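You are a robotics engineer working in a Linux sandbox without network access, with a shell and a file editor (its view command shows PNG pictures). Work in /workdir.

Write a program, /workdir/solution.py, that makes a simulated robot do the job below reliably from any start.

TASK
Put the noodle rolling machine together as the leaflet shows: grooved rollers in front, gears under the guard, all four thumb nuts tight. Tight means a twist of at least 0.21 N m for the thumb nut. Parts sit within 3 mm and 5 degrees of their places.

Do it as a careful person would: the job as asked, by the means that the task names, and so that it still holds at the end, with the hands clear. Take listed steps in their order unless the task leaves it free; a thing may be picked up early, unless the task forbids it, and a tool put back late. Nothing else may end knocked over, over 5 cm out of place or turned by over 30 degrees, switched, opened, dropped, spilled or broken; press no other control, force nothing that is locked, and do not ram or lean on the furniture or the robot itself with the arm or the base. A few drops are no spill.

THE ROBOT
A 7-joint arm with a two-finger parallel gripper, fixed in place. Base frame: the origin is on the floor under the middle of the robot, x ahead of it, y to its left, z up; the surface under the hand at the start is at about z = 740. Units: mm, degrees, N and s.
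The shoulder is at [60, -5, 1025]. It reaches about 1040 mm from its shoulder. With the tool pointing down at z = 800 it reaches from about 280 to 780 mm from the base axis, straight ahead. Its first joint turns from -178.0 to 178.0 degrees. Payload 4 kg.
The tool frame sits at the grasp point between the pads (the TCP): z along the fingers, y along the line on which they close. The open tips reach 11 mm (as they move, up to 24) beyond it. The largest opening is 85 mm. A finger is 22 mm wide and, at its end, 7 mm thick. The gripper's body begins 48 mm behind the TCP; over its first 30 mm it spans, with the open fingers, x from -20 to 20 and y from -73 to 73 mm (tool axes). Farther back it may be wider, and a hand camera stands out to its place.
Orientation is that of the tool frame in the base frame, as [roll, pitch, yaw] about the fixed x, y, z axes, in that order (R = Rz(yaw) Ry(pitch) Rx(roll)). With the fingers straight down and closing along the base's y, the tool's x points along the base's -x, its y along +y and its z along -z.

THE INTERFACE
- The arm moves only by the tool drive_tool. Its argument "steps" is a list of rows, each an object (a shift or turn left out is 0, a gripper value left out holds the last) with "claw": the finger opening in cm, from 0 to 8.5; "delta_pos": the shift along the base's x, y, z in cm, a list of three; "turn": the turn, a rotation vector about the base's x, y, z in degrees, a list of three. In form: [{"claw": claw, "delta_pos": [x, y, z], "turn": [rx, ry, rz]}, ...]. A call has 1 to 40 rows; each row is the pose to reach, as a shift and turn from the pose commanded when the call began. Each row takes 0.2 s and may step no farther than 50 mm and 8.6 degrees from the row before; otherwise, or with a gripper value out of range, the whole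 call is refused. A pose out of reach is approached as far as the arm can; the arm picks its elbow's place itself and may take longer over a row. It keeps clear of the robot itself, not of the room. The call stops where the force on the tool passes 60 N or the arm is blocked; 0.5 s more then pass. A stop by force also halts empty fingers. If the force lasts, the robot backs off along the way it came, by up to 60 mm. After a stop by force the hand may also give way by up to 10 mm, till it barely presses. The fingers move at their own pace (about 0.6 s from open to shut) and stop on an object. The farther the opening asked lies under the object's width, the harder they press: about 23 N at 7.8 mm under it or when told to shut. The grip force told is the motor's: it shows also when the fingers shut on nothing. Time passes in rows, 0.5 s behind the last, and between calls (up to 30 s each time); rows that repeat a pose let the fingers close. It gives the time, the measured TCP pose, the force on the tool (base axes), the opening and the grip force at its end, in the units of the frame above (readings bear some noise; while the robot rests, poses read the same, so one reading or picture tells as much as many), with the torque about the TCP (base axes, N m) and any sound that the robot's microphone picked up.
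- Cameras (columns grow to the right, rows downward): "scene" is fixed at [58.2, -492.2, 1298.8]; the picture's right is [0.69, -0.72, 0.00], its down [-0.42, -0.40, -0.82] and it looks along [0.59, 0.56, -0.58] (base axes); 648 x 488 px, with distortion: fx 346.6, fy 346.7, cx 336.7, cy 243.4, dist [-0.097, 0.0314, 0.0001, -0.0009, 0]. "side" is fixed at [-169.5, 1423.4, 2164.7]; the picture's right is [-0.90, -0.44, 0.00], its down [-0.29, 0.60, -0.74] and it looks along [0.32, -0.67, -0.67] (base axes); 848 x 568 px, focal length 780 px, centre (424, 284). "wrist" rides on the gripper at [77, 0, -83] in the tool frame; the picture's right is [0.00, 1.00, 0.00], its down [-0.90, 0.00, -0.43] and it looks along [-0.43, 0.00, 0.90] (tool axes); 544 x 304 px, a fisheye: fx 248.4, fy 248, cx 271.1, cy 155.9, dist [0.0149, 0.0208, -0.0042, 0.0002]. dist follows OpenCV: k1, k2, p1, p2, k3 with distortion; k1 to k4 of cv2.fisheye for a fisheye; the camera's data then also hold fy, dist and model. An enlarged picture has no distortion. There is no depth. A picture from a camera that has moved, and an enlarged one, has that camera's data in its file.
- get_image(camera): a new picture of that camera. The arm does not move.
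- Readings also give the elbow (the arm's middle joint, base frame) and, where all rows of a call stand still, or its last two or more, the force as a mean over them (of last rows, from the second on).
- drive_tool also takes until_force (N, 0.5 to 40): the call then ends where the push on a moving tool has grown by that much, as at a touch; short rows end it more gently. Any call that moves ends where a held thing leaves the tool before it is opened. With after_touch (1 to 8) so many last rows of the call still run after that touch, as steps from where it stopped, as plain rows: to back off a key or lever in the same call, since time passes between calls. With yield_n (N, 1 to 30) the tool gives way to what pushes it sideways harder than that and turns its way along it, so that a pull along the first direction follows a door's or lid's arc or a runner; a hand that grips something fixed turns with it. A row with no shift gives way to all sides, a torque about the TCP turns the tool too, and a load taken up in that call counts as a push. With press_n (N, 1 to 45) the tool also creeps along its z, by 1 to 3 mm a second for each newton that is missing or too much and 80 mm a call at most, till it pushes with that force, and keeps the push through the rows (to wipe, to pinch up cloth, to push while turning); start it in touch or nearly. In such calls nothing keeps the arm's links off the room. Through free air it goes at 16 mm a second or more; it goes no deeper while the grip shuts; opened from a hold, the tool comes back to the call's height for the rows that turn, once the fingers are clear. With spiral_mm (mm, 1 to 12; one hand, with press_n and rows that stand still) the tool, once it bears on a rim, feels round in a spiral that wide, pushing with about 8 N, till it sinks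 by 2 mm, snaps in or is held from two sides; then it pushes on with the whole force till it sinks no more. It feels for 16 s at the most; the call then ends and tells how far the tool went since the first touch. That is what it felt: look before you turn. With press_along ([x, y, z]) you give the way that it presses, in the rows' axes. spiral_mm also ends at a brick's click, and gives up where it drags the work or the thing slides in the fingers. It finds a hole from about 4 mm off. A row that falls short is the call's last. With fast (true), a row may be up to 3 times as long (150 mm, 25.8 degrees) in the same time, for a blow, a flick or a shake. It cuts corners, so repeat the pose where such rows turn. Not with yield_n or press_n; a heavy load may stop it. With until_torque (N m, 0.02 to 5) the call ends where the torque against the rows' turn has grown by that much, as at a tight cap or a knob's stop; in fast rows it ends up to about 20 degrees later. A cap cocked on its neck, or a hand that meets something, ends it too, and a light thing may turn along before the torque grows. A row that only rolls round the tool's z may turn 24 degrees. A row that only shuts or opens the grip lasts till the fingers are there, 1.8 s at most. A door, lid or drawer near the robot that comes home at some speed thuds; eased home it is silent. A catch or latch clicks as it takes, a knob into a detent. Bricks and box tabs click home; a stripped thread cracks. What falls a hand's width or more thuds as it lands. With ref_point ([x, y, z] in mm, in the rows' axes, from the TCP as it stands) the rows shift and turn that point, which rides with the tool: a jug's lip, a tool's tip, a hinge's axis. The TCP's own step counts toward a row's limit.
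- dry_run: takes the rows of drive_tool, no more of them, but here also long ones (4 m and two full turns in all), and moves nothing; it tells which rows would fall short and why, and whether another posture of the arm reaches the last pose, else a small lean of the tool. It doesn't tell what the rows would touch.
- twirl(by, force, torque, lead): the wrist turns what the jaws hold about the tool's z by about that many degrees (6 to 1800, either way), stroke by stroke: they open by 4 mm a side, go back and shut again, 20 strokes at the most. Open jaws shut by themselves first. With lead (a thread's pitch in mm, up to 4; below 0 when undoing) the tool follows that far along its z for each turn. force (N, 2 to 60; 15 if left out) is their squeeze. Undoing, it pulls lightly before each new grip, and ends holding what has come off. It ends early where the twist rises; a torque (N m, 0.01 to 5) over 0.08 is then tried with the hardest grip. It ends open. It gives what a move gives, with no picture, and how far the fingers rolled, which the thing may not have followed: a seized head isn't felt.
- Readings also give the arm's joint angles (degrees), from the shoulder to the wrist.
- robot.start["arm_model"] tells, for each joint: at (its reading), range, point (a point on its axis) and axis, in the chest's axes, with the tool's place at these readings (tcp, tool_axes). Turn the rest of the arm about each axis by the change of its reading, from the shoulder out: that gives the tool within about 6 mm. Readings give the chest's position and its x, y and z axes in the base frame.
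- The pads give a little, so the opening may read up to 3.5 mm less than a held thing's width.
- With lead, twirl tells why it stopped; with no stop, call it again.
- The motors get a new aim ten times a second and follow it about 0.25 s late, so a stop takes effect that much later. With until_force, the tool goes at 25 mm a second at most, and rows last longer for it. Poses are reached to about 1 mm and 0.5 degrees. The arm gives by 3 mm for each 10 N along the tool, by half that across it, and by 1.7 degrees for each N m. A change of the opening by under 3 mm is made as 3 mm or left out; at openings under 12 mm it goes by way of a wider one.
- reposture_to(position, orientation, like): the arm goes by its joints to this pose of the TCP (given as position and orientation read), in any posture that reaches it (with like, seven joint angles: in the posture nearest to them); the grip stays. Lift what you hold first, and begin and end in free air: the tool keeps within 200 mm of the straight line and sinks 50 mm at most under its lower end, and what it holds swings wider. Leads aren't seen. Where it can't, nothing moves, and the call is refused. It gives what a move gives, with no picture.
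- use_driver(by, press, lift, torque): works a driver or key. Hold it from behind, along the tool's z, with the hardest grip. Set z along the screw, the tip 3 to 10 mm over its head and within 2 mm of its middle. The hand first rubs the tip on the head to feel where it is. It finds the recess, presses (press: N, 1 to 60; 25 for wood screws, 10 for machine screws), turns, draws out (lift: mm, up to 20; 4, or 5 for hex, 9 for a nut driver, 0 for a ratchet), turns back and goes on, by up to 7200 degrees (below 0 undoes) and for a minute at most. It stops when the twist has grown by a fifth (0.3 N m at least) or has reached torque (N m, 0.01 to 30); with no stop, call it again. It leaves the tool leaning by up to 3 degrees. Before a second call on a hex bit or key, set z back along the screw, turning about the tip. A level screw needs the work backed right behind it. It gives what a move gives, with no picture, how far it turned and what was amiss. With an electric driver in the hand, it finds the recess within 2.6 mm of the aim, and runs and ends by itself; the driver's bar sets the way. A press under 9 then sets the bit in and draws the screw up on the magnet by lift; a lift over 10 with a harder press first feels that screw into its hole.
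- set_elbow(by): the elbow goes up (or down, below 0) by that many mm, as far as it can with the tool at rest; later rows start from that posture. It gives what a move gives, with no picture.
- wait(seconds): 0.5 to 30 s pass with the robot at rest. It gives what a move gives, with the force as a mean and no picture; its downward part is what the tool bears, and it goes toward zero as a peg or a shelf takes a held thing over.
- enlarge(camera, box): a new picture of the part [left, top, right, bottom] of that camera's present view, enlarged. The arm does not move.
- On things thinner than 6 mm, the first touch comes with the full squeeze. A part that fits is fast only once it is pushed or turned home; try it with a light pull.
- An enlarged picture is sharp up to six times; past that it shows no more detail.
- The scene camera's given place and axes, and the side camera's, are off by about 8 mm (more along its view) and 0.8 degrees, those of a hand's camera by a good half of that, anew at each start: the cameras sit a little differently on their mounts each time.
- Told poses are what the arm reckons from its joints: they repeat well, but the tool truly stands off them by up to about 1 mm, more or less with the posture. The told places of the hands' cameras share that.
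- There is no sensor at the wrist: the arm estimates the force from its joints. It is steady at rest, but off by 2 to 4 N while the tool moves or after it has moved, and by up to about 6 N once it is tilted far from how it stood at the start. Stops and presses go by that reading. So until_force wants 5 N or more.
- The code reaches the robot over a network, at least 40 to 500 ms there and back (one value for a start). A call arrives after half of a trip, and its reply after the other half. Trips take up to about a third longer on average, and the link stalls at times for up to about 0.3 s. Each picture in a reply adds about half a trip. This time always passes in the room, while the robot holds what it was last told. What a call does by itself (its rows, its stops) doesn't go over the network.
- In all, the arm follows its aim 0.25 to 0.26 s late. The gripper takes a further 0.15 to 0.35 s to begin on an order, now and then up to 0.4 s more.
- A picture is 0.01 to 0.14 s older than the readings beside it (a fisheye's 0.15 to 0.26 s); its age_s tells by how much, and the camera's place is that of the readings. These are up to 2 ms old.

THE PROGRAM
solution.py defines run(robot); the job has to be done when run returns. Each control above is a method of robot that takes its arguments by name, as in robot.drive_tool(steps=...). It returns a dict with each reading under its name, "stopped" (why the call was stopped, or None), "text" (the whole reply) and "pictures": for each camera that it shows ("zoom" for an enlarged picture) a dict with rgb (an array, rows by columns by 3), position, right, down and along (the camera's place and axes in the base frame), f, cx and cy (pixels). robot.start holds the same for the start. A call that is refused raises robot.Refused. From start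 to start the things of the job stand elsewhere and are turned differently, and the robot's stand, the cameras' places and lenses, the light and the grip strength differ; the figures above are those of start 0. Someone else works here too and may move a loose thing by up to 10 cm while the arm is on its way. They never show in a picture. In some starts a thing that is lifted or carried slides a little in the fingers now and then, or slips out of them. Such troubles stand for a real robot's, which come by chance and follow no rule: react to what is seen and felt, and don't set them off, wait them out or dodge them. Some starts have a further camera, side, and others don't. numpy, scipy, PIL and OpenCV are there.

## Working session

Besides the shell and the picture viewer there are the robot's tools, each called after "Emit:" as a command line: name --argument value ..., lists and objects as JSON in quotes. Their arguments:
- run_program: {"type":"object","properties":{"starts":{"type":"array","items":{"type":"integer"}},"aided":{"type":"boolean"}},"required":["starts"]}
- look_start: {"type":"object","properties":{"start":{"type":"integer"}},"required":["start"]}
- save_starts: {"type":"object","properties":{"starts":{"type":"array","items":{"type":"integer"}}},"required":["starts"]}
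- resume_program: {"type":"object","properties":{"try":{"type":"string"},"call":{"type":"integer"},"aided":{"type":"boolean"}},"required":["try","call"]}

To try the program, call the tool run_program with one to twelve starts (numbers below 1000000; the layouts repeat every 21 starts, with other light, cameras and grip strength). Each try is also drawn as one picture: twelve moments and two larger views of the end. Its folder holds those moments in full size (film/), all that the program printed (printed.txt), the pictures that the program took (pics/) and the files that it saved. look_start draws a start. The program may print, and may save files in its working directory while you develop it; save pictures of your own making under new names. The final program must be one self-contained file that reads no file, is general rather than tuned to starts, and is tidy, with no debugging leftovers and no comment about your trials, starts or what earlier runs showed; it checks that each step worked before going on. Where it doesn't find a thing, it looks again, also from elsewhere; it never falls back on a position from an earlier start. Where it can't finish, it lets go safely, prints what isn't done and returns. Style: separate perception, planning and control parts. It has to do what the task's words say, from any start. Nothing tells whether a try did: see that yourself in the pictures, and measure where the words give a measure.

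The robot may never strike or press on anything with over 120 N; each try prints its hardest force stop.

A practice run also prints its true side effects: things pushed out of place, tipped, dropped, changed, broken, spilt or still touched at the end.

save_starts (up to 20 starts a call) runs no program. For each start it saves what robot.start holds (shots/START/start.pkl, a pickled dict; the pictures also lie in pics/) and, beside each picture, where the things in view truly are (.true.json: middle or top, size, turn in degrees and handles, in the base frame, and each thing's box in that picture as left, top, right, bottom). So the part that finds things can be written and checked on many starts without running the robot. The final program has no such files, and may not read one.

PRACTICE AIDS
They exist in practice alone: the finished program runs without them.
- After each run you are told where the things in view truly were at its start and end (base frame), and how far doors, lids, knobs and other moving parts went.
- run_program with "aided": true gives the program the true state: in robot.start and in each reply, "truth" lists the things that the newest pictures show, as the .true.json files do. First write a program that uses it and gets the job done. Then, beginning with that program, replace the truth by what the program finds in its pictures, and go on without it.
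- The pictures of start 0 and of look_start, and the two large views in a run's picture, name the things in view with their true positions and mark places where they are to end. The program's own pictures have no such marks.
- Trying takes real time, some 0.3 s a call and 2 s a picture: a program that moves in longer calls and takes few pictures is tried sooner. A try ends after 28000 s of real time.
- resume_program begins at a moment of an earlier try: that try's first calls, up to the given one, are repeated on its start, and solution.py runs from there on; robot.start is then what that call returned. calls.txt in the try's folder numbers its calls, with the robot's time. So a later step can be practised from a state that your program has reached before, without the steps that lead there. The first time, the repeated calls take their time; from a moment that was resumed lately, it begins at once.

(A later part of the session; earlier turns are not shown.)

Emit:
run_program --starts '[35,36,37,38,39,42,43]'

```text
start 35: the program ran to its end; ended at 1640 s after 645 calls; force stops 0; side effects: none; picture: runs/040_start35/film.png
truly, at the start (base frame, mm): side frame middle [673.0, -66.0, 787.0], turned -69.0 degrees; clamp bar middle [550.0, -365.0, 746.0], turned -68.0 degrees; side frame middle [755.0, -296.0, 787.0], turned 113.0 degrees; clamp bar middle [545.0, -141.0, 746.0], turned -95.0 degrees; grooved roller middle [452.0, 510.0, 764.0], turned -104.0 degrees; grooved roller middle [513.0, 495.0, 764.0], turned -104.0 degrees; smooth roller middle [573.0, 479.0, 764.0], turned -104.0 degrees; drive roller middle [637.0, 479.0, 764.0], turned -104.0 degrees; bearing block middle [574.0, -199.0, 751.0], turned 2.0 degrees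; bearing block middle [439.0, -353.0, 751.0], turned -71.0 degrees; bearing block middle [464.0, 146.0, 751.0], turned 138.0 degrees; bearing block middle [426.0, -144.0, 751.0], turned -63.0 degrees; gear guard middle [699.0, -187.0, 786.0], turned -67.0 degrees; feed table middle [881.0, 449.0, 771.0], turned -151.0 degrees; hand wheel middle [753.0, 214.0, 754.0], turned 147.0 degrees; thumb nut middle [439.0, -220.0, 747.0], turned -111.0 degrees
truly, at the end (base frame, mm): side frame middle [600.0, 228.0, 801.0], turned -90.0 degrees; clamp bar middle [601.0, 229.0, 854.0], turned -90.0 degrees; side frame middle [600.0, 71.0, 801.0], turned -90.0 degrees; clamp bar middle [601.0, 71.0, 854.0], turned -90.0 degrees; grooved roller middle [570.0, 146.0, 788.0], turned -90.0 degrees; grooved roller middle [570.0, 149.0, 819.0], turned -90.0 degrees; smooth roller middle [631.0, 145.0, 788.0], turned -90.0 degrees; drive roller middle [630.0, 161.0, 819.0], turned -90.0 degrees; bearing block middle [570.0, 229.0, 836.0], turned 90.0 degrees; bearing block middle [630.0, 228.0, 836.0], turned -91.0 degrees; bearing block middle [630.0, 71.0, 836.0], turned -90.0 degrees; bearing block middle [569.0, 71.0, 836.0], turned -90.0 degrees; gear guard middle [599.0, 40.0, 800.0], turned -90.0 degrees; feed table middle [677.0, 150.0, 785.0], turned -88.0 degrees; hand wheel middle [630.0, 272.0, 819.0], turned -90.0 degrees; thumb nut middle [534.0, 71.0, 868.0], turned -16.0 degrees
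Trying again: the thumb nut slipped out of the fingers.
The machine is together.

start 36: the program ran to its end; ended at 2562 s after 818 calls; force stops 0; side effects: none; picture: runs/040_start36/film.png
truly, at the start (base frame, mm): side frame middle [567.0, 360.0, 787.0], turned -77.0 degrees; clamp bar middle [293.0, 343.0, 746.0], turned -134.0 degrees; side frame middle [702.0, 218.0, 787.0], turned -142.0 degrees; clamp bar middle [429.0, 231.0, 746.0], turned 69.0 degrees; grooved roller middle [29.0, 612.0, 764.0], turned -57.0 degrees; grooved roller middle [81.0, 646.0, 764.0], turned -57.0 degrees; smooth roller middle [133.0, 680.0, 764.0], turned -57.0 degrees; drive roller middle [176.0, 727.0, 764.0], turned -57.0 degrees; bearing block middle [615.0, 207.0, 751.0], turned 134.0 degrees; bearing block middle [643.0, 99.0, 751.0], turned -44.0 degrees; bearing block middle [493.0, 277.0, 751.0], turned -171.0 degrees; bearing block middle [449.0, 105.0, 751.0], turned 121.0 degrees; gear guard middle [751.0, 406.0, 786.0], turned -63.0 degrees; feed table middle [238.0, 873.0, 771.0], turned 117.0 degrees; hand wheel middle [250.0, 560.0, 782.0], turned 139.0 degrees; thumb nut middle [494.0, 133.0, 747.0], turned -53.0 degrees
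truly, at the end (base frame, mm): side frame middle [298.0, 551.0, 801.0], turned -45.0 degrees; clamp bar middle [410.0, 440.0, 854.0], turned -45.0 degrees; side frame middle [409.0, 439.0, 801.0], turned -45.0 degrees; clamp bar middle [298.0, 552.0, 854.0], turned 135.0 degrees; grooved roller middle [336.0, 471.0, 788.0], turned -45.0 degrees; grooved roller middle [336.0, 471.0, 819.0], turned -45.0 degrees; smooth roller middle [378.0, 514.0, 788.0], turned -45.0 degrees; drive roller middle [369.0, 521.0, 820.0], turned -45.0 degrees; bearing block middle [388.0, 418.0, 836.0], turned 135.0 degrees; bearing block middle [319.0, 572.0, 837.0], turned -45.0 degrees; bearing block middle [277.0, 530.0, 836.0], turned -45.0 degrees; bearing block middle [431.0, 459.0, 837.0], turned 135.0 degrees; gear guard middle [431.0, 417.0, 800.0], turned -45.0 degrees; feed table middle [408.0, 550.0, 785.0], turned 135.0 degrees; hand wheel middle [289.0, 602.0, 819.0], turned -45.0 degrees; thumb nut middle [456.0, 486.0, 868.0], turned 76.0 degrees
Trying again: the hand wheel isn't where it was.
Trying again: the grasp on the thumb nut failed.
Trying again: the feed table doesn't go in.
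Trying again: the feed table doesn't go in.
Trying again: the feed table doesn't go in.
Trying again: the feed table doesn't go in.
Trying again: the feed table doesn't go in.
The machine is together.

start 37: the program ran to its end; ended at 1560 s after 667 calls; force stops 0; side effects: none; picture: runs/040_start37/film.png
truly, at the start (base frame, mm): side frame middle [612.0, 270.0, 787.0], turned -73.0 degrees; clamp bar middle [372.0, 266.0, 746.0], turned -137.0 degrees; side frame middle [592.0, 474.0, 787.0], turned 48.0 degrees; clamp bar middle [537.0, 163.0, 746.0], turned 33.0 degrees; grooved roller middle [111.0, 520.0, 764.0], turned -51.0 degrees; grooved roller middle [159.0, 559.0, 764.0], turned -51.0 degrees; smooth roller middle [207.0, 598.0, 764.0], turned -51.0 degrees; drive roller middle [245.0, 650.0, 764.0], turned -51.0 degrees; bearing block middle [809.0, 58.0, 751.0], turned 61.0 degrees; bearing block middle [479.0, 112.0, 751.0], turned 124.0 degrees; bearing block middle [547.0, 7.0, 751.0], turned -131.0 degrees; bearing block middle [717.0, 6.0, 751.0], turned 68.0 degrees; gear guard middle [753.0, 165.0, 786.0], turned 104.0 degrees; feed table middle [299.0, 812.0, 771.0], turned 157.0 degrees; hand wheel middle [325.0, 487.0, 782.0], turned 131.0 degrees; thumb nut middle [522.0, 69.0, 747.0], turned -75.0 degrees
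truly, at the end (base frame, mm): side frame middle [368.0, 480.0, 801.0], turned -45.0 degrees; clamp bar middle [480.0, 369.0, 854.0], turned -45.0 degrees; side frame middle [480.0, 368.0, 801.0], turned 135.0 degrees; clamp bar middle [368.0, 481.0, 854.0], turned 135.0 degrees; grooved roller middle [405.0, 400.0, 788.0], turned -45.0 degrees; grooved roller middle [406.0, 400.0, 819.0], turned -45.0 degrees; smooth roller middle [448.0, 443.0, 788.0], turned -45.0 degrees; drive roller middle [438.0, 453.0, 819.0], turned -45.0 degrees; bearing block middle [502.0, 390.0, 836.0], turned 135.0 degrees; bearing block middle [459.0, 346.0, 836.0], turned 135.0 degrees; bearing block middle [347.0, 458.0, 836.0], turned -45.0 degrees; bearing block middle [389.0, 502.0, 836.0], turned 135.0 degrees; gear guard middle [502.0, 346.0, 800.0], turned -45.0 degrees; feed table middle [479.0, 479.0, 785.0], turned -45.0 degrees; hand wheel middle [359.0, 532.0, 819.0], turned -45.0 degrees; thumb nut middle [527.0, 415.0, 868.0], turned 57.0 degrees
Trying again: the hand wheel isn't where it was.
Trying again: no free path.
Trying again: no free path.
Trying again: no free path.
The machine is together.

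start 38: the program ran to its end; ended at 422 s after 177 calls; force stops 0; side effects: none; picture: runs/040_start38/film.png
truly, at the start (base frame, mm): side frame middle [562.0, 394.0, 787.0], turned -56.0 degrees; clamp bar middle [433.0, 193.0, 746.0], turned 49.0 degrees; side frame middle [605.0, 345.0, 787.0], turned -44.0 degrees; clamp bar middle [425.0, 300.0, 746.0], turned 64.0 degrees; grooved roller middle [47.0, 588.0, 764.0], turned -34.0 degrees; grooved roller middle [82.0, 639.0, 764.0], turned -34.0 degrees; smooth roller middle [116.0, 691.0, 764.0], turned -34.0 degrees; drive roller middle [138.0, 751.0, 764.0], turned -34.0 degrees; bearing block middle [289.0, 381.0, 751.0], turned 133.0 degrees; bearing block middle [771.0, 260.0, 751.0], turned -21.0 degrees; bearing block middle [318.0, 294.0, 751.0], turned -170.0 degrees; bearing block middle [624.0, 53.0, 751.0], turned -58.0 degrees; gear guard middle [765.0, 418.0, 786.0], turned 28.0 degrees; feed table middle [311.0, 641.0, 771.0], turned 63.0 degrees; hand wheel middle [196.0, 784.0, 782.0], turned 164.0 degrees; thumb nut middle [505.0, 203.0, 747.0], turned -31.0 degrees
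truly, at the end (base frame, mm): side frame middle [298.0, 552.0, 801.0], turned -45.0 degrees; clamp bar middle [433.0, 193.0, 746.0], turned 49.0 degrees; side frame middle [529.0, 314.0, 758.0], turned 179.0 degrees; clamp bar middle [423.0, 292.0, 746.0], turned 62.0 degrees; grooved roller middle [47.0, 588.0, 764.0], turned -34.0 degrees; grooved roller middle [82.0, 639.0, 764.0], turned -34.0 degrees; smooth roller middle [116.0, 691.0, 764.0], turned -34.0 degrees; drive roller middle [138.0, 751.0, 764.0], turned -34.0 degrees; bearing block middle [289.0, 381.0, 751.0], turned 133.0 degrees; bearing block middle [771.0, 260.0, 751.0], turned -21.0 degrees; bearing block middle [318.0, 294.0, 751.0], turned -170.0 degrees; bearing block middle [624.0, 53.0, 751.0], turned -58.0 degrees; gear guard middle [765.0, 418.0, 786.0], turned 28.0 degrees; feed table middle [593.0, 130.0, 771.0], turned 90.0 degrees; hand wheel middle [196.0, 784.0, 782.0], turned 164.0 degrees; thumb nut middle [505.0, 203.0, 747.0], turned -31.0 degrees
Trying again: the side frame slipped out of the fingers.
Stopped: a side frame is nowhere to be seen.
Not fitted: right frame, lower front roller, lower rear roller, upper front roller, drive roller, front left block, rear left block, front right block, rear right block, left bar, right bar, front left nut, rear left nut, front right nut, rear right nut, feed table, gear guard, hand wheel.

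start 39: the program ran to its end; ended at 1644 s after 636 calls; force stops 0; side effects: none; picture: runs/040_start39/film.png
truly, at the start (base frame, mm): side frame middle [578.0, 22.0, 787.0], turned 139.0 degrees; clamp bar middle [348.0, -44.0, 746.0], turned -16.0 degrees; side frame middle [582.0, -101.0, 787.0], turned -96.0 degrees; clamp bar middle [287.0, -55.0, 746.0], turned 178.0 degrees; grooved roller middle [346.0, 453.0, 764.0], turned -93.0 degrees; grooved roller middle [408.0, 450.0, 764.0], turned -93.0 degrees; smooth roller middle [470.0, 447.0, 764.0], turned -93.0 degrees; drive roller middle [533.0, 460.0, 764.0], turned -93.0 degrees; bearing block middle [435.0, -125.0, 751.0], turned -148.0 degrees; bearing block middle [644.0, 185.0, 751.0], turned -50.0 degrees; bearing block middle [456.0, -343.0, 751.0], turned -137.0 degrees; bearing block middle [358.0, 180.0, 751.0], turned -160.0 degrees; gear guard middle [542.0, -248.0, 786.0], turned 141.0 degrees; feed table middle [672.0, 598.0, 771.0], turned 90.0 degrees; hand wheel middle [623.0, 333.0, 782.0], turned 162.0 degrees; thumb nut middle [338.0, -158.0, 747.0], turned -16.0 degrees
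truly, at the end (base frame, mm): side frame middle [500.0, 122.0, 801.0], turned 90.0 degrees; clamp bar middle [499.0, 279.0, 854.0], turned -90.0 degrees; side frame middle [500.0, 280.0, 801.0], turned -90.0 degrees; clamp bar middle [499.0, 122.0, 854.0], turned -90.0 degrees; grooved roller middle [471.0, 196.0, 788.0], turned -90.0 degrees; grooved roller middle [470.0, 196.0, 819.0], turned -90.0 degrees; smooth roller middle [531.0, 196.0, 788.0], turned -90.0 degrees; drive roller middle [531.0, 212.0, 819.0], turned -90.0 degrees; bearing block middle [471.0, 122.0, 836.0], turned -90.0 degrees; bearing block middle [531.0, 279.0, 836.0], turned -90.0 degrees; bearing block middle [470.0, 279.0, 836.0], turned -90.0 degrees; bearing block middle [531.0, 122.0, 836.0], turned 90.0 degrees; gear guard middle [500.0, 90.0, 800.0], turned -90.0 degrees; feed table middle [577.0, 201.0, 785.0], turned -91.0 degrees; hand wheel middle [531.0, 323.0, 819.0], turned -90.0 degrees; thumb nut middle [566.0, 121.0, 868.0], turned 74.0 degrees
Trying again: the grasp on the clamp bar failed.
Trying again: the hand wheel isn't where it was.
The machine is together.

start 42: the program ran to its end; ended at 1524 s after 674 calls; force stops 0; side effects: none; picture: runs/040_start42/film.png
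truly, at the start (base frame, mm): side frame middle [635.0, -28.0, 787.0], turned -11.0 degrees; clamp bar middle [347.0, 63.0, 746.0], turned -21.0 degrees; side frame middle [646.0, -184.0, 787.0], turned 87.0 degrees; clamp bar middle [461.0, -146.0, 746.0], turned 86.0 degrees; grooved roller middle [346.0, 389.0, 764.0], turned -107.0 degrees; grooved roller middle [405.0, 370.0, 764.0], turned -107.0 degrees; smooth roller middle [464.0, 352.0, 764.0], turned -107.0 degrees; drive roller middle [528.0, 348.0, 764.0], turned -107.0 degrees; bearing block middle [373.0, -408.0, 751.0], turned 129.0 degrees; bearing block middle [464.0, -305.0, 751.0], turned -123.0 degrees; bearing block middle [314.0, -76.0, 751.0], turned -69.0 degrees; bearing block middle [598.0, -304.0, 751.0], turned -157.0 degrees; gear guard middle [566.0, -238.0, 786.0], turned -90.0 degrees; feed table middle [747.0, 487.0, 771.0], turned -39.0 degrees; hand wheel middle [852.0, 386.0, 782.0], turned -55.0 degrees; thumb nut middle [314.0, -213.0, 747.0], turned -48.0 degrees
truly, at the end (base frame, mm): side frame middle [501.0, 21.0, 801.0], turned -90.0 degrees; clamp bar middle [500.0, 22.0, 854.0], turned -90.0 degrees; side frame middle [500.0, 179.0, 801.0], turned 90.0 degrees; clamp bar middle [499.0, 179.0, 854.0], turned 90.0 degrees; grooved roller middle [471.0, 96.0, 788.0], turned -90.0 degrees; grooved roller middle [470.0, 96.0, 819.0], turned -90.0 degrees; smooth roller middle [530.0, 97.0, 788.0], turned -90.0 degrees; drive roller middle [530.0, 112.0, 819.0], turned -90.0 degrees; bearing block middle [470.0, 21.0, 836.0], turned 90.0 degrees; bearing block middle [530.0, 178.0, 836.0], turned -90.0 degrees; bearing block middle [531.0, 21.0, 836.0], turned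 -90.0 degrees; bearing block middle [469.0, 179.0, 836.0], turned -90.0 degrees; gear guard middle [500.0, -10.0, 800.0], turned -90.0 degrees; feed table middle [577.0, 100.0, 785.0], turned -90.0 degrees; hand wheel middle [530.0, 222.0, 819.0], turned -90.0 degrees; thumb nut middle [566.0, 21.0, 868.0], turned 27.0 degrees
Trying again: the grasp on the thumb nut failed.
Trying again: the hand wheel has slid far in the fingers.
Trying again: the hand wheel isn't where it was.
Trying again: the hand wheel isn't where it was.
The machine is together.

start 43: the program ran to its end; ended at 1696 s after 668 calls; force stops 0; side effects: none; picture: runs/040_start43/film.png
truly, at the start (base frame, mm): side frame middle [527.0, -191.0, 787.0], turned -97.0 degrees; clamp bar middle [355.0, -255.0, 746.0], turned 0.0 degrees; side frame middle [651.0, -256.0, 787.0], turned -94.0 degrees; clamp bar middle [397.0, -236.0, 746.0], turned -6.0 degrees; grooved roller middle [352.0, 271.0, 764.0], turned -70.0 degrees; grooved roller middle [410.0, 292.0, 764.0], turned -70.0 degrees; smooth roller middle [468.0, 312.0, 764.0], turned -70.0 degrees; drive roller middle [522.0, 348.0, 764.0], turned -70.0 degrees; bearing block middle [317.0, -276.0, 751.0], turned 175.0 degrees; bearing block middle [614.0, -425.0, 751.0], turned 16.0 degrees; bearing block middle [461.0, -443.0, 751.0], turned 168.0 degrees; bearing block middle [641.0, -74.0, 751.0], turned 147.0 degrees; gear guard middle [769.0, -354.0, 786.0], turned -67.0 degrees; feed table middle [630.0, 389.0, 771.0], turned -92.0 degrees; hand wheel middle [854.0, 370.0, 782.0], turned -72.0 degrees; thumb nut middle [473.0, -357.0, 747.0], turned -63.0 degrees
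truly, at the end (base frame, mm): side frame middle [500.0, -78.0, 801.0], turned -90.0 degrees; clamp bar middle [500.0, -79.0, 854.0], turned 90.0 degrees; side frame middle [500.0, 79.0, 801.0], turned -90.0 degrees; clamp bar middle [501.0, 79.0, 854.0], turned 90.0 degrees; grooved roller middle [470.0, -5.0, 819.0], turned -90.0 degrees; grooved roller middle [470.0, -5.0, 788.0], turned -90.0 degrees; smooth roller middle [531.0, -4.0, 788.0], turned -90.0 degrees; drive roller middle [530.0, 11.0, 819.0], turned -90.0 degrees; bearing block middle [530.0, -79.0, 836.0], turned 90.0 degrees; bearing block middle [470.0, -79.0, 836.0], turned -90.0 degrees; bearing block middle [530.0, 79.0, 836.0], turned -90.0 degrees; bearing block middle [469.0, 79.0, 836.0], turned 89.0 degrees; gear guard middle [499.0, -110.0, 800.0], turned -90.0 degrees; feed table middle [577.0, 0.0, 785.0], turned 90.0 degrees; hand wheel middle [530.0, 123.0, 819.0], turned -90.0 degrees; thumb nut middle [566.0, 79.0, 868.0], turned 25.0 degrees
Trying again: the grasp on the thumb nut failed.
Trying again: the gear guard doesn't go in.
The machine is together.
```

View /workdir/runs/040_start38/film.png

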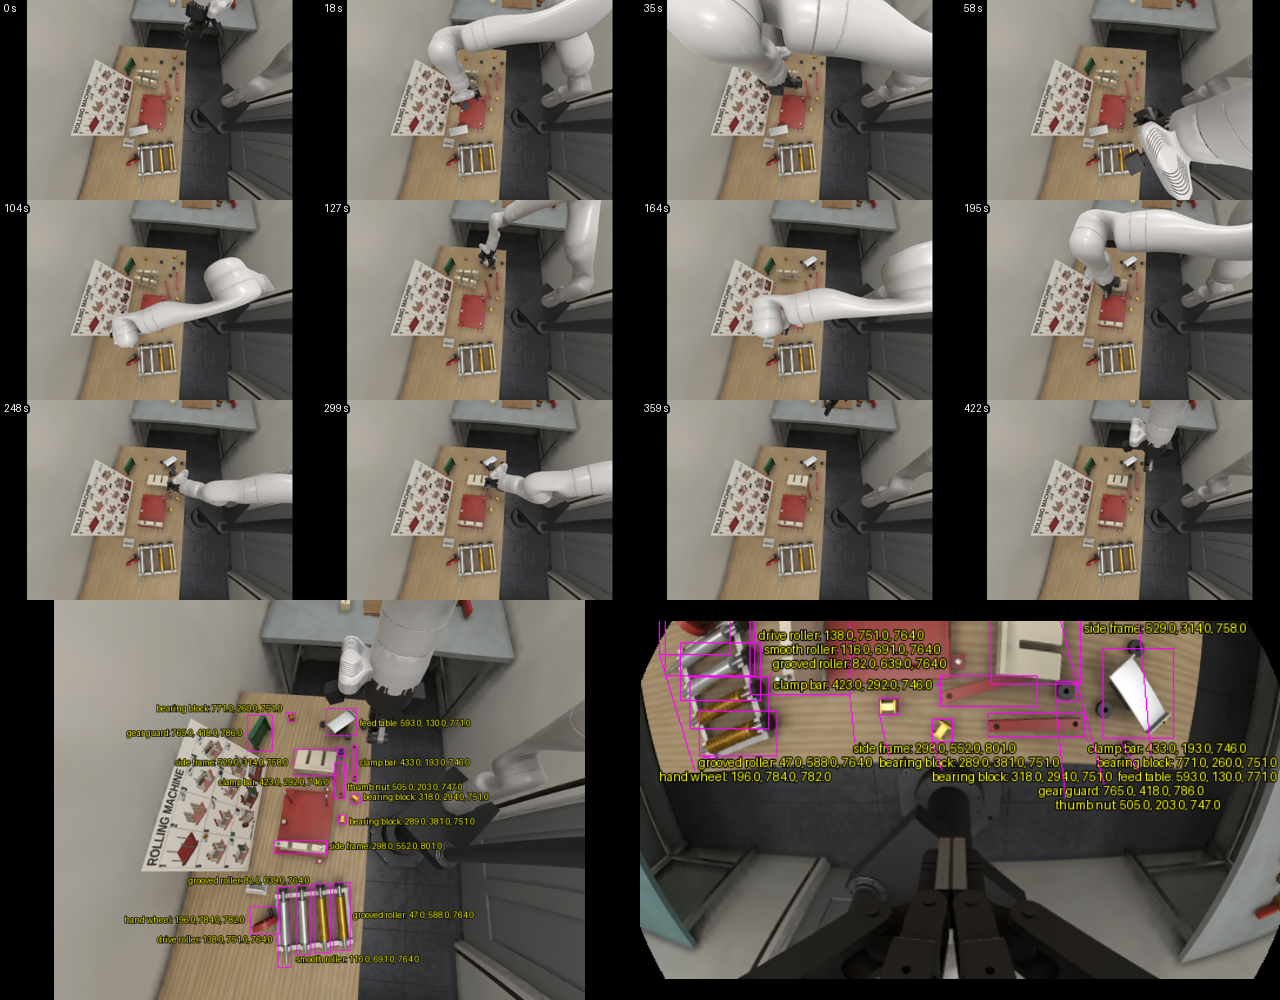

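```bash
cd /workdir; cat src/h_job.py
```

```text
# ======================================================================================
# Control: the job
# ======================================================================================

CALIBRATION_VIEWS = [(135, 45, 330), (100, 10, 260), (60, 45, 380), (20, 20, 300), (-20, 0, 380), (-60, 40, 280),
                     (-100, 15, 400), (-135, 45, 320)]
SURVEY_POINTS = [(-110, -450), (230, -450), (230, -150), (-110, -150), (-110, 150), (230, 150), (230, 450), (-110, 450)]
STROKE = 7.5 * 360 / KNURL_RIDGES  # ends between two ridges, so a nut that turned along looks different
MOVES_PER_SEAT = 16


class Job:
    """Looks, picks and places until the machine is together."""

    def __init__(self, robot):
        self.arm = Arm(robot)
        self.camera = HandCamera(self.arm)
        self.scene, self.seats = None, seats_of_leaflet()
        self.held, self.hold = None, None

    # ---- moving through free air ----

    def cloud(self):
        points = hand_cloud(self.arm.opening)
        return np.vstack([points, apply(self.hold, self.held.part.kind.shape.sketch)]) if self.held else points

    def surroundings(self):
        return self.scene.surroundings(*([self.held.part] if self.held else []))

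    def check_grip(self):
        if self.held and (self.arm.opening < max(self.held.grasp.width - 6, 0.3) or self.arm.lost_hold):
            self.lose_part("slipped out of the fingers")

    def lose_part(self, how):
        part, self.held = self.held.part, None
        self.scene.forget(part, apply(self.arm.tool @ self.hold, part.kind.shape.middle))
        raise Setback(f"the {part.kind.name} {how}")

    def must(self, arrived, what):
        self.check_grip()
        if not arrived:
            raise Setback(what)

    def cross(self, goal):
        risk = self.scene.drop_risk if self.held else lambda points: 3 * rise(points[:, 2], BENCH_HEIGHT + 150, BENCH_HEIGHT + 110)
        path = plan_path(self.arm.tool, self.arm.roll, goal, self.cloud(), self.surroundings(), risk)
        if path is None:
            raise Setback("no free path")
        self.must(self.arm.follow(path, 30.0 if self.held else 44.0), "stopped on the way")

    def go_home(self):
        self.cross(home_pose(self.arm.tool))
        if self.arm.drift > 15 and not self.arm.reposture():
            self.cross(home_pose(self.arm.tool, lean=65))  # the wrist can turn over only where it is nearly straight
            self.arm.reposture()
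            self.cross(home_pose(self.arm.tool))

    def travel(self, goal):
        """Goes to a pose in free air, and raises the elbow, which drifts aside on the way."""
        try:
            self.cross(goal)
        except Setback:
            if self.arm.reply["stopped"] or self.arm.lost_hold:
                raise
            self.go_home()
            self.cross(goal)
        if self.arm.drift > 15:
            self.arm.raise_elbow()
        if self.arm.drift > 60:
            self.go_home()
            self.cross(goal)

    def withdraw(self, direction, least=0.0):
        goal = way_out(self.arm.tool, direction, self.cloud(), self.surroundings(), least)
        self.must(self.arm.drive(paced(straight(self.arm.tool, goal), 20.0) + [goal]), "stopped while withdrawing")

    # ---- looking ----

    def view_from(self, point, radius, options):
        tool = best_viewpoint(self.camera.mount, point, options, self.cloud(), self.surroundings())
        if tool is None:
            return []
        self.travel(tool)
        return [self.camera.picture(point, radius)]

    def view_from_above(self, point, radius, distance, side=0, slant=0):
        side += bearing(point - SHOULDER)
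        return self.view_from(point, radius, [
            (abs(tilted - slant) / 10 + abs(turned) / 40 + more / 50, distance + more, side + turned, tilted, 18)
            for tilted in range(-45, 41, 5) for turned in both_ways(30, 60) for more in (0, 100)])

    def far_views(self):
        """Views from the cameras in the room, and then from the hand's, high over several sides."""
        yield from (fixed_view(picture) for name, picture in self.arm.robot.start["pictures"].items() if name != "wrist")
        for side in both_ways(45):
            stances = stances_through([stance_of(self.arm.tool, self.arm.roll), np.r_[480 * heading(side) + 110 * Z, 0, 0, 0]])
            self.arm.follow([self.arm.tool] + [pose_of(stance) for stance in stances])
            yield self.camera.picture(apply(self.arm.tool, 400 * Z), 450)

    def measure_base(self):
        for machine in map(find_base, self.far_views()):
            if machine is not None and self.calibrate_on(machine):
                return
        raise Impasse("the base is nowhere to be seen")

    def calibrate_on(self, machine):
        """Measures the base and the hand camera's place together, from close views; tells whether these show the base."""
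        self.scene, middle, views = Scene(machine), apply(machine, (0, -10, 40)), []
        self.go_home()
        for side, slant, distance in CALIBRATION_VIEWS:
            side += bearing(middle - SHOULDER)
            views += self.view_from(middle, 165, [
                (less / 20 + more / 60 + abs(turned) / 20, distance + more, side + turned, slant - less, 25)
                for less in (0, 10, 20, 30) for more in (0, 50, 100) for turned in both_ways(15)])
        self.camera.gain = bench_gain(views, self.scene.machine)
        for view in views:
            view.gain = self.camera.gain
        for spread in (10, 4):
            found = calibrate(views, self.scene.machine, spread)
            if found is None:
                return False
            self.scene.machine, correction = found
            self.camera.mount = self.camera.mount @ correction
            for view in views:
                view.pose = view.pose @ correction
        return True

    def survey(self, side=0, fallen=False):
        """Looks over the whole bench, and gives the parts that are newly found."""
        views = []
        for x, y in SURVEY_POINTS:
            views += self.view_from_above(apply(self.scene.bench, (x, y, 0)), 275, 540, side)
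        if self.scene.leaflet is None:
            self.scene.chart(views)
        self.scene.prune(views)
        found = self.scene.find_flat(views, (self.scene.bench, *self.scene.limits), fallen, 0.35 if fallen else 0.45)
        dump('survey', views, self.scene.bodies())  # DEV
        note('survey: missing', [(k.name, self.scene.missing(k)) for k in PARTS if self.scene.missing(k)])  # DEV
        return found

    def review(self, point):
        """Looks round a point of the bench from two sides."""
        area = self.scene.area_round(point, 170)
        views = [view for side in (-60, 60) for view in self.view_from_above(place_of(area[0]), 200, 380, side, 15)]
        self.scene.prune(views)
        dump('review', views, self.scene.bodies())  # DEV
        self.examine(self.scene.find_flat(views, area, fallen=True, least=0.55))
        self.examine(self.scene.find_perched(views, area))
        note('  review', point, 'missing', [(k.name, self.scene.missing(k)) for k in PARTS if self.scene.missing(k)])  # DEV

    def examine(self, parts):
        """Looks closely, from all sides, at those of some newly found parts that aren't beyond doubt."""
        for part in parts:
            if part.perched or part.merit < 0.82:
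                radius = part.kind.shape.radius
                views = [view for side, slant in ((-85, 25), (0, 10), (85, 25), (0, -25))
                         for view in self.view_from_above(part.middle, radius + 30, 170 + 1.5 * radius, side, slant)]
                dump('examine', views, self.scene.bodies())  # DEV
                if views:
                    self.scene.reconsider(part, views)

    def look_for(self, kind):
        """Searches for a part round the place where one was lost, and everywhere if there is no other."""
        point = self.scene.last_seen.get(kind)
        if point is not None:
            for side in range(0, 360, 90):
                if not self.scene.loose(kind):
                    self.review(point + 200 * heading(side))
        for side, fallen in ((0, False), (60, True)):
            if not self.scene.loose(kind):
                self.examine(self.survey(side, fallen))
        if not self.scene.loose(kind):
            raise Impasse(f"a {kind.name} is nowhere to be seen")

    def observe(self, part):
        """Measures a loose part anew from where the hand is."""
        kind, others = part.kind, self.scene.bodies(part)
        view = self.camera.picture(part.middle, kind.shape.radius + 12)
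        if view.shows(skin_in_sight(kind.shape, part.pose, view.eye, 40)[0], others).mean() < 0.3:
            return
        turns = twins(kind.shape)[:2 if kind is GUARD and kind.rank(part.pose) == 0 else 1]
        guesses = [dataclasses.replace(part, pose=part.pose @ spin) for spin in turns]
        merit, seen = max(((refit(guess, [view], others), guess) for guess in guesses), key=lambda item: item[0])
        note('  see', part.kind.name, '%.2f' % merit, untwist(inverse(part.pose) @ seen.pose))  # DEV
        dump('see', [view], [seen.body], others)  # DEV
        if merit < 0.5:
            self.scene.misses.append(part.pose)
            self.scene.forget(part, part.middle)
            raise Setback(f"the {kind.name} isn't where it was")
        if kind is NUT:
            seen.pose = seen.pose @ turn(Z, -untwist(inverse(part.pose) @ seen.pose)[5])
        turned, part.pose = gap(part.pose, seen.pose)[1], seen.pose
        if turned > 15:
            raise Setback(f"the {kind.name} lies otherwise than it seemed")

    def measure_hold(self):
        """Measures how the held part sits in the fingers, where it may have slid."""
        shape, tool = self.held.part.kind.shape, self.arm.tool
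        view = self.camera.picture(apply(tool @ self.hold, shape.middle), shape.radius + 10)
        pose, merit = fit_in_hand(self.held.part.kind, tool @ self.hold, view, tool)
        note('  hold %.2f' % merit, untwist(inverse(tool) @ pose @ inverse(self.hold)), 'width', self.arm.opening, 'F', self.arm.force)  # DEV
        dump('hold', [view], [(shape, pose)])  # DEV
        self.check_grip()
        if merit > 0.5:
            self.hold = inverse(tool) @ pose
            slid, turned = gap(self.held.grasp.tool, inverse(self.hold))
            if slid > 20 or turned > 15:
                self.give_up_move()
                raise Setback(f"the {self.held.part.kind.name} has slid far in the fingers")
        return merit > 0.5

    def give_up_move(self):
        """Makes the move under way one that only lays the held part down."""
        self.held = Planner(self.scene, self.held.part).lay_down(Grasp(inverse(self.hold), self.held.grasp.width, 0.0))

    def machine_near(self, seat):
        """The machine's frame as the hand camera shows it round a seat."""
        scene, target = self.scene, place_of(self.scene.machine @ seat.pose)
        hidden_by = [(self.held.part.kind.shape, self.arm.tool @ self.hold)]
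        hidden_by += [part.body for part in scene.loose() if part is not self.held.part]
        if seat.guide is None:
            view = self.camera.picture((target + place_of(scene.machine)) / 2 + 20 * Z, 150)
            machine = scene.local_correction(view, target, hidden_by) @ scene.machine
            dump('machine', [view], [(s, machine @ inverse(scene.machine) @ p) for s, p in scene.assembly()])  # DEV
        else:
            guide = seat.guide.part
            view = self.camera.picture(target + 15 * Z, 70)
            pivot = shift(*target) @ turn(Z, bearing(scene.machine[:3, 0]))
            spread = (0.7, 2.0 if guide.kind is DRIVE else 0.7, 0.3, 0.03, 0.03, 0.2)
            pose = fine_fit([guide.body], [view], pivot, spread, hidden_by + scene.assembly(guide),
                            reaches=(8, 6, 4, 3, 2.5)) @ guide.pose
            dump('machine', [view], [(guide.kind.shape, pose)])  # DEV
            machine = pose @ inverse(seat.guide.nominal(scene.machine, pose))
        note('  machine', untwist(inverse(scene.machine @ shift(*place_of(seat.pose))) @ machine @ shift(*place_of(seat.pose))))  # DEV
        return machine

    def seen_seated(self, seat, without=None, least=0.45):
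        """The pose of the part that is in a seat, as seen from here or else from two more sides; None if none is."""
        shape, others = seat.kind.shape, self.scene.bodies(without)
        middle = apply(self.scene.machine @ seat.pose, shape.middle)
        for side in (None, -60, 60):
            views = ([self.camera.picture(middle, shape.radius + 25)] if side is None else
                     self.view_from_above(middle, shape.radius + 25, 150 + 1.5 * shape.radius, side, 25))
            pose, merit = fit_in_seat(seat, self.scene.machine, views, others) if views else (None, 0)
            if merit > least:
                return pose
        return None

    # ---- handling ----

    def pick(self, move):
        arm, part, grasp = self.arm, move.part, move.grasp
        arm.set_opening(move.opening)
        tool = grasp.on(part.pose)
        self.travel(way_out(tool, -tool[:3, 2], self.cloud(), self.surroundings(), 80))
        self.observe(part)
        tool = grasp.on(part.pose)
        reached = arm.line(tool @ shift(z=-45), 20.0) and arm.slide(place_of(tool) - place_of(arm.tool), 5.0, until_force=8)
        note('  at grasp', untwist(inverse(tool) @ arm.tool), arm.reply['stopped'])  # DEV
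        if reached:
            arm.set_opening(0)
            note('  closed', arm.opening, arm.reply['gripper_force'], untwist(inverse(tool) @ arm.tool), arm.force)  # DEV
        excess, askew = arm.opening - grasp.width, 0.6 * abs(grasp.skew)
        if not reached or not -min(5, grasp.width - 0.3) < excess < 2 + askew:
            arm.set_opening(move.opening)
            self.withdraw(-tool[:3, 2], 80)
            self.scene.forget(part, part.middle)
            raise Setback(f"the grasp on the {part.kind.name} failed")
        if grasp.skew:
            jammed = dataclasses.replace(grasp, skew=grasp.skew * rise(excess, 0, askew))
            part.pose = tool @ inverse(jammed.on(part.pose)) @ part.pose
        miss = place_of(inverse(arm.tool) @ tool) * [1, 0, 1]
        self.held, self.hold = move, shift(*miss) @ inverse(tool) @ part.pose
        self.withdraw(way_up(part, tool, arm.opening, self.scene.obstacles(part)), 20)

    def release(self, opening):
        self.held.part.pose, self.held = self.arm.tool @ self.hold, None
        self.arm.set_opening(opening)

    def push_along(self, way, goal, beyond, speed, force):
        """Slides along a way to so far beyond a pose, or till it is blocked; gives what is left to that pose."""
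        def left():
            return (place_of(goal) - place_of(self.arm.tool)) @ way

        if left() + beyond > 0.3:
            self.arm.slide((left() + beyond) * way, speed, until_force=force)
        note('    push left %.1f' % left(), 'off', (inverse(goal) @ self.arm.tool)[:3, 3], 'F', self.arm.force, self.arm.reply['stopped'])  # DEV
        self.check_grip()
        return left()

    def set_down(self, goal):
        arm = self.arm
        self.travel(way_out(goal @ inverse(self.hold), Z, self.cloud(), self.surroundings(), 30))
        self.measure_hold()
        tool = goal @ inverse(self.hold)
        if arm.line(moved(tool, 10 * Z), 15.0, until_force=8):
            self.push_along(-Z, tool, 3.0, 1.5, 6)
        self.check_grip()
        part = self.held.part
        part.perched &= goal is part.pose
        self.release(arm.opening + 14)
        part.pose = goal if part.perched else settled(part.kind, goal, self.scene.bench)
        self.withdraw(-arm.tool[:3, 2], 80)
        self.observe(part)

    def enter(self, move):
        """Brings the held part into its seat as far as the hand takes it; gives the tool's pose for that."""
        arm, seat = self.arm, move.seat
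        way = self.scene.machine[:3, :3] @ seat.way
        before = moved(move.goal @ inverse(self.hold), -(seat.travel + 10) * way)
        self.travel(way_out(before, Z, self.cloud(), self.surroundings()))
        self.must(self.measure_hold(), f"the {seat.name} isn't seen well in the fingers")
        goal = self.machine_near(seat) @ inverse(self.scene.machine) @ move.goal
        tool = goal @ inverse(self.hold)
        if abs(way[2]) < 0.5:
            self.must(arm.line(moved(tool, -(seat.travel + 10) * way), 15.0), "stopped before the seat")
        arm.aim(moved(tool, -(seat.travel + 3) * way), place_of(self.hold))
        note('  aimed', untwist(inverse(moved(goal, -(seat.travel + 3) * way)) @ arm.tool @ self.hold))  # DEV
        axis = self.scene.machine[:3, 1]
        for nudge in ((0, 0, 8), (0, 1.2, 8), (1.2, 0.5, 8), (-1.2, 0.5, 8)):
            if seat.kind is GUARD:  # its foot is too far from the fingers to be felt in
                arm.aim(moved(tool, self.scene.machine[:3, :3] @ nudge), place_of(self.hold))
            left = self.push_along(way, tool, seat.press, 1.5, 7)
            if left < (7 if seat.kind in ROLLERS else 2.5):
                return tool
            if seat.kind is not GUARD:
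                arm.feel_in(way)
                note('    felt', [l for l in arm.reply['text'].splitlines() if 'went' in l or 'stopped' in l])  # DEV
            if seat.kind in ROLLERS:  # the slots don't hold it along its axis
                arm.slide((place_of(tool) - place_of(arm.tool)) @ axis * axis, 1.5, until_force=7)
        arm.slide((place_of(tool) - place_of(arm.tool)) @ way * way - (seat.travel + 10) * way, 6.0)
        self.must(False, f"the {seat.name} doesn't go in")

    def tighten(self, nut):
        """Screws a thumb nut down to a pose, until the hardest grip slips on it three times without turning it."""
        arm, angles, lead = self.arm, [], STROKE / 360 * THREAD_PITCH
        start = pose_of(np.r_[place_of(nut) + (4.5 + tip_reach(29)) * Z - SHOULDER, 0, 0, STROKE / 2])
        if lean_of(arm.tool) > 3 or gap(arm.tool, start)[0] > 25:
            self.withdraw(-arm.tool[:3, 2], 40)
            arm.set_opening(40)
            self.travel(moved(start, 40 * Z))
        else:
            arm.spin(stance_of(arm.tool, arm.roll)[5] - STROKE / 2, 40)
        for stroke in range(24):
            if stroke == 0 or max(gap(arm.tool, start)) > 1.2:
                arm.line(start, 12.0)
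            turned = arm.spin(STROKE, 0, lead)
            note('    stroke', stroke, apply(inverse(self.scene.machine), place_of(arm.tool)), 'w', arm.opening, 'F', arm.force, arm.reply['torque'], arm.reply['stopped'], arm.reply['joint angles'])  # DEV
            if not turned or abs(arm.opening - 28.5) > 3:
                arm.set_opening(40)
                return False
            arm.spin(-STROKE, 40, -lead)
            if stroke >= 10:
                angles.append(knurl_angle(self.camera.picture(apply(nut, NUT.shape.middle), 22), nut))
                note('    knurl %.1f' % angles[-1])  # DEV
            if len(angles) >= 4 and np.abs(wrap(np.diff(angles[-4:]) * KNURL_RIDGES)).max() < 4 * KNURL_RIDGES:
                return True
        return False

    def come_down(self, place, closing, opening):
        """Lowers the upright tool to a place, its fingers closing along a line; gives that pose."""
        tool = min((frame(place, np.cross(s * closing, -Z), s * closing, -Z) for s in SIGNS), key=lambda pose: Posture(pose).strain())
        self.arm.set_opening(opening)
        self.travel(way_out(tool, Z, hand_cloud(opening), self.surroundings(), 40))
        self.arm.aim(moved(tool, 10 * Z), np.zeros(3))
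        self.arm.slide(-10 * Z, 3.0, until_force=8)
        return tool

    def slide_home(self, part, goal):
        """Pinches the wheel or a roller at its very top, where the fingers clear the machine, and slides it along its axis."""
        arm, axis = self.arm, self.scene.machine[:3, 1]
        closing, width, height = (axis, 16, 36.5) if part.kind is WHEEL else (np.cross(axis, Z), 32, -2)
        rest = (place_of(goal) - place_of(part.pose)) @ axis
        tool = self.come_down(place_of(part.pose) + (height + tip_reach(width)) * Z, closing, width + 9)
        arm.set_opening(0)
        note('  home', arm.opening, rest, untwist(inverse(tool) @ arm.tool), arm.force)  # DEV
        for _ in range(2):
            self.push_along(np.sign(rest) * axis, moved(tool, rest * axis), 0.3, 1.5, 7)
        arm.set_opening(width + 5)
        self.withdraw(Z, 60)

    def square_table(self, goal):
        """Pushes on the feed table's rear edge with both fingers, which turns it square on its post."""
        back, left = self.scene.machine[:3, :2].T
        tool = self.come_down(place_of(goal) + (26 + 11 + 10) * back + (41 + tip_reach(76)) * Z, left, 76)
        self.push_along(-back, moved(tool, -10 * back), 0.8, 1.5, 6)
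        self.arm.slide(8 * back, 4.0)
        self.withdraw(Z, 80)

    def ease_upright(self, goal):
        """Lets the guard, which leans on the inner finger, down along that finger's tip; falling upright, it would skid."""
        arm = self.arm
        inner = -np.sign(arm.tool[:3, 1] @ goal[:3, 0])
        tip = np.array([0, inner * arm.opening / 2, tip_reach(arm.opening)])
        tool = turn(goal[:3, 1], 16) @ arm.tool
        end = apply(goal, (-15.5, apply(inverse(goal) @ arm.tool, tip)[1], 90))
        arm.line(moved(tool, end - apply(tool, tip)), 3.0, until_force=6)
        note('  eased', apply(inverse(goal) @ arm.tool, tip), arm.force, arm.reply['stopped'])  # DEV
        arm.slide(12 * Z, 2.0)

    def install(self, move):
        arm, seat, part, machine = self.arm, move.seat, move.part, self.scene.machine
        tool = self.enter(move)
        if seat.kind is GUARD:
            tool = moved(tool, -3.3 * machine[:3, 1])  # snug against the rail
            arm.aim(tool, place_of(self.hold))
            self.push_along(-Z, tool, 2.7, 1.0, 5)
        self.release(move.grasp.width + {FEED_TABLE: 5, GUARD: 6}.get(seat.kind, 8))
        nominal = machine @ seat.nominal(machine, part.pose)
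        if seat.kind is NUT:
            return self.fasten(seat, part)
        if seat.kind is GUARD:
            self.ease_upright(nominal)
        if seat.kind is WHEEL:
            self.withdraw(-arm.tool[:3, 2], 30)
            self.slide_home(part, nominal)
            part.pose = nominal
        else:
            part.pose = nominal
            self.withdraw(-arm.tool[:3, 2], 60)
        self.confirm(seat, part)

    def fasten(self, seat, nut):
        """Makes tight a nut that sits on its stud."""
        nut.pose = shift(*nut.pose[:2, 3], (self.scene.machine @ seat.pose)[2, 3])
        tight = any(self.tighten(nut.pose) for _ in range(2))
        self.withdraw(Z, 60)
        if not tight:
            self.scene.forget(nut, nut.middle)
            raise Setback(f"the {seat.name} doesn't get tight")
        self.confirm(seat, nut)

    def confirm(self, seat, part):
        """Checks that a part is in its seat, and sets right what is only out along its axis or turned on its post."""
        for tries_left in (2, 1, 0):
            pose = self.seen_seated(seat, part)
            if pose is None:
                self.scene.forget(part, part.middle)
                raise Setback(f"the {seat.name} isn't seen in its place")
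            part.pose, nominal = pose, self.scene.machine @ seat.nominal(self.scene.machine, pose)
            distance, angle = gap(nominal, pose)
            if tries_left and seat.kind in (WHEEL, *ROLLERS) and abs((inverse(nominal) @ pose)[0, 3]) > 1.6:
                self.slide_home(part, nominal)
            elif tries_left and seat.kind is FEED_TABLE and angle > 2:
                self.square_table(nominal)
            else:
                break
        if distance > 3 or (angle > 5 and seat.kind is not NUT):
            raise Setback(f"the {seat.name} is out of its place")
        seat.part, part.fitted = part, True

    # ---- the job as a whole ----

    def recover(self, seat):
        """Looks for what was lost: in the seat, if it was lost over that, and round about."""
        scene = self.scene
        while scene.unreviewed and any(map(scene.missing, PARTS)):
            point = scene.unreviewed.pop()
            over_seat = np.linalg.norm((point - place_of(scene.machine @ seat.pose))[:2]) < 40
            pose = self.seen_seated(seat, least=0.7) if over_seat and scene.missing(seat.kind) and seat.kind is not NUT else None
            if pose is not None:
                scene.parts.append(Thing(seat.kind, pose))
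                return self.confirm(seat, scene.parts[-1])
            self.review(point)
        scene.unreviewed = []
        for nut in scene.loose(NUT) if seat.kind is NUT else []:
            offset = inverse(scene.machine @ seat.pose) @ nut.pose
            if np.linalg.norm(offset[:2, 3]) < 4 and offset[2, 3] < 9.5 and offset[2, 2] > 0.9:
                return self.fasten(seat, nut)

    def advance(self, seat):
        """Carries out one move toward filling a seat."""
        if self.held is None:
            self.recover(seat)
            if seat.part is not None:
                return
            self.look_for(seat.kind)
            move = plan_rescue(self.scene, self.seats) or plan_move(self.scene, seat, self.seats)
            if move is None:
                raise Impasse(f"no way is found to fetch the {seat.name}")
            note(seat.name, '<-', move.part.kind.name, move.part.middle, 'seat' if move.seat else 'bench', 'w', move.grasp.width, move.opening, 'lean %.0f' % lean_of(move.part.pose @ move.grasp.tool), 'skew', move.grasp.skew, 't', self.arm.reply['time_s'])  # DEV
            self.pick(move)
        if self.held.attempts >= 2:
            self.give_up_move()
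        self.held.attempts += 1
        if self.held.seat:
            self.install(self.held)
        else:
            self.set_down(self.held.goal)

    def fill(self, seat):
        for _ in range(MOVES_PER_SEAT):
            try:
                self.advance(seat)
            except Setback as setback:
                print(f"Trying again: {setback}.")
                note('SETBACK', setback)  # DEV
                self.get_clear()
            if seat.part is not None:
                return
        raise Impasse(f"the {seat.name} couldn't be fitted")

    def get_clear(self):
        """Takes the hand out of a tight place."""
        with contextlib.suppress(Setback):
            self.withdraw(Z if self.held else -self.arm.tool[:3, 2], 20)

    def lower_and_let_go(self):
        """Lowers the held part where it is, and opens the fingers only once it rests on something."""
        arm = self.arm
        for _ in range(4):
            arm.slide((BENCH_HEIGHT - arm.tool[2, 3]) * Z, 5.0, until_force=6)
            body = self.held.part.kind.shape, arm.tool @ self.hold
            if clearance(*body, self.scene.obstacles(self.held.part), 10) < 10:
                return self.release(arm.opening + 14)

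    def finish(self):
        """Puts back what the hand still holds, and takes the hand away."""
        with contextlib.suppress(Setback, self.arm.robot.Refused):
            if self.held:
                self.give_up_move()
                self.set_down(self.held.goal)
        with contextlib.suppress(Setback, self.arm.robot.Refused):
            if self.held:
                self.lower_and_let_go()
            if self.scene and not self.held:
                self.get_clear()
                self.cross(home_pose(self.arm.tool))
        if self.held:
            print(f"The {self.held.part.kind.name} is still in the hand; it would fall from here.")


def run(robot):
    job = Job(robot)
    try:
        job.measure_base()
        job.survey()
        for seat in job.seats:
            job.fill(seat)
    except (Impasse, Setback, robot.Refused) as reason:
        print(f"Stopped: {reason}.")
    job.finish()
    left = [seat.name for seat in job.seats if seat.part is None]
    print("Not fitted: " + ", ".join(left) + "." if left else "The machine is together.")
```

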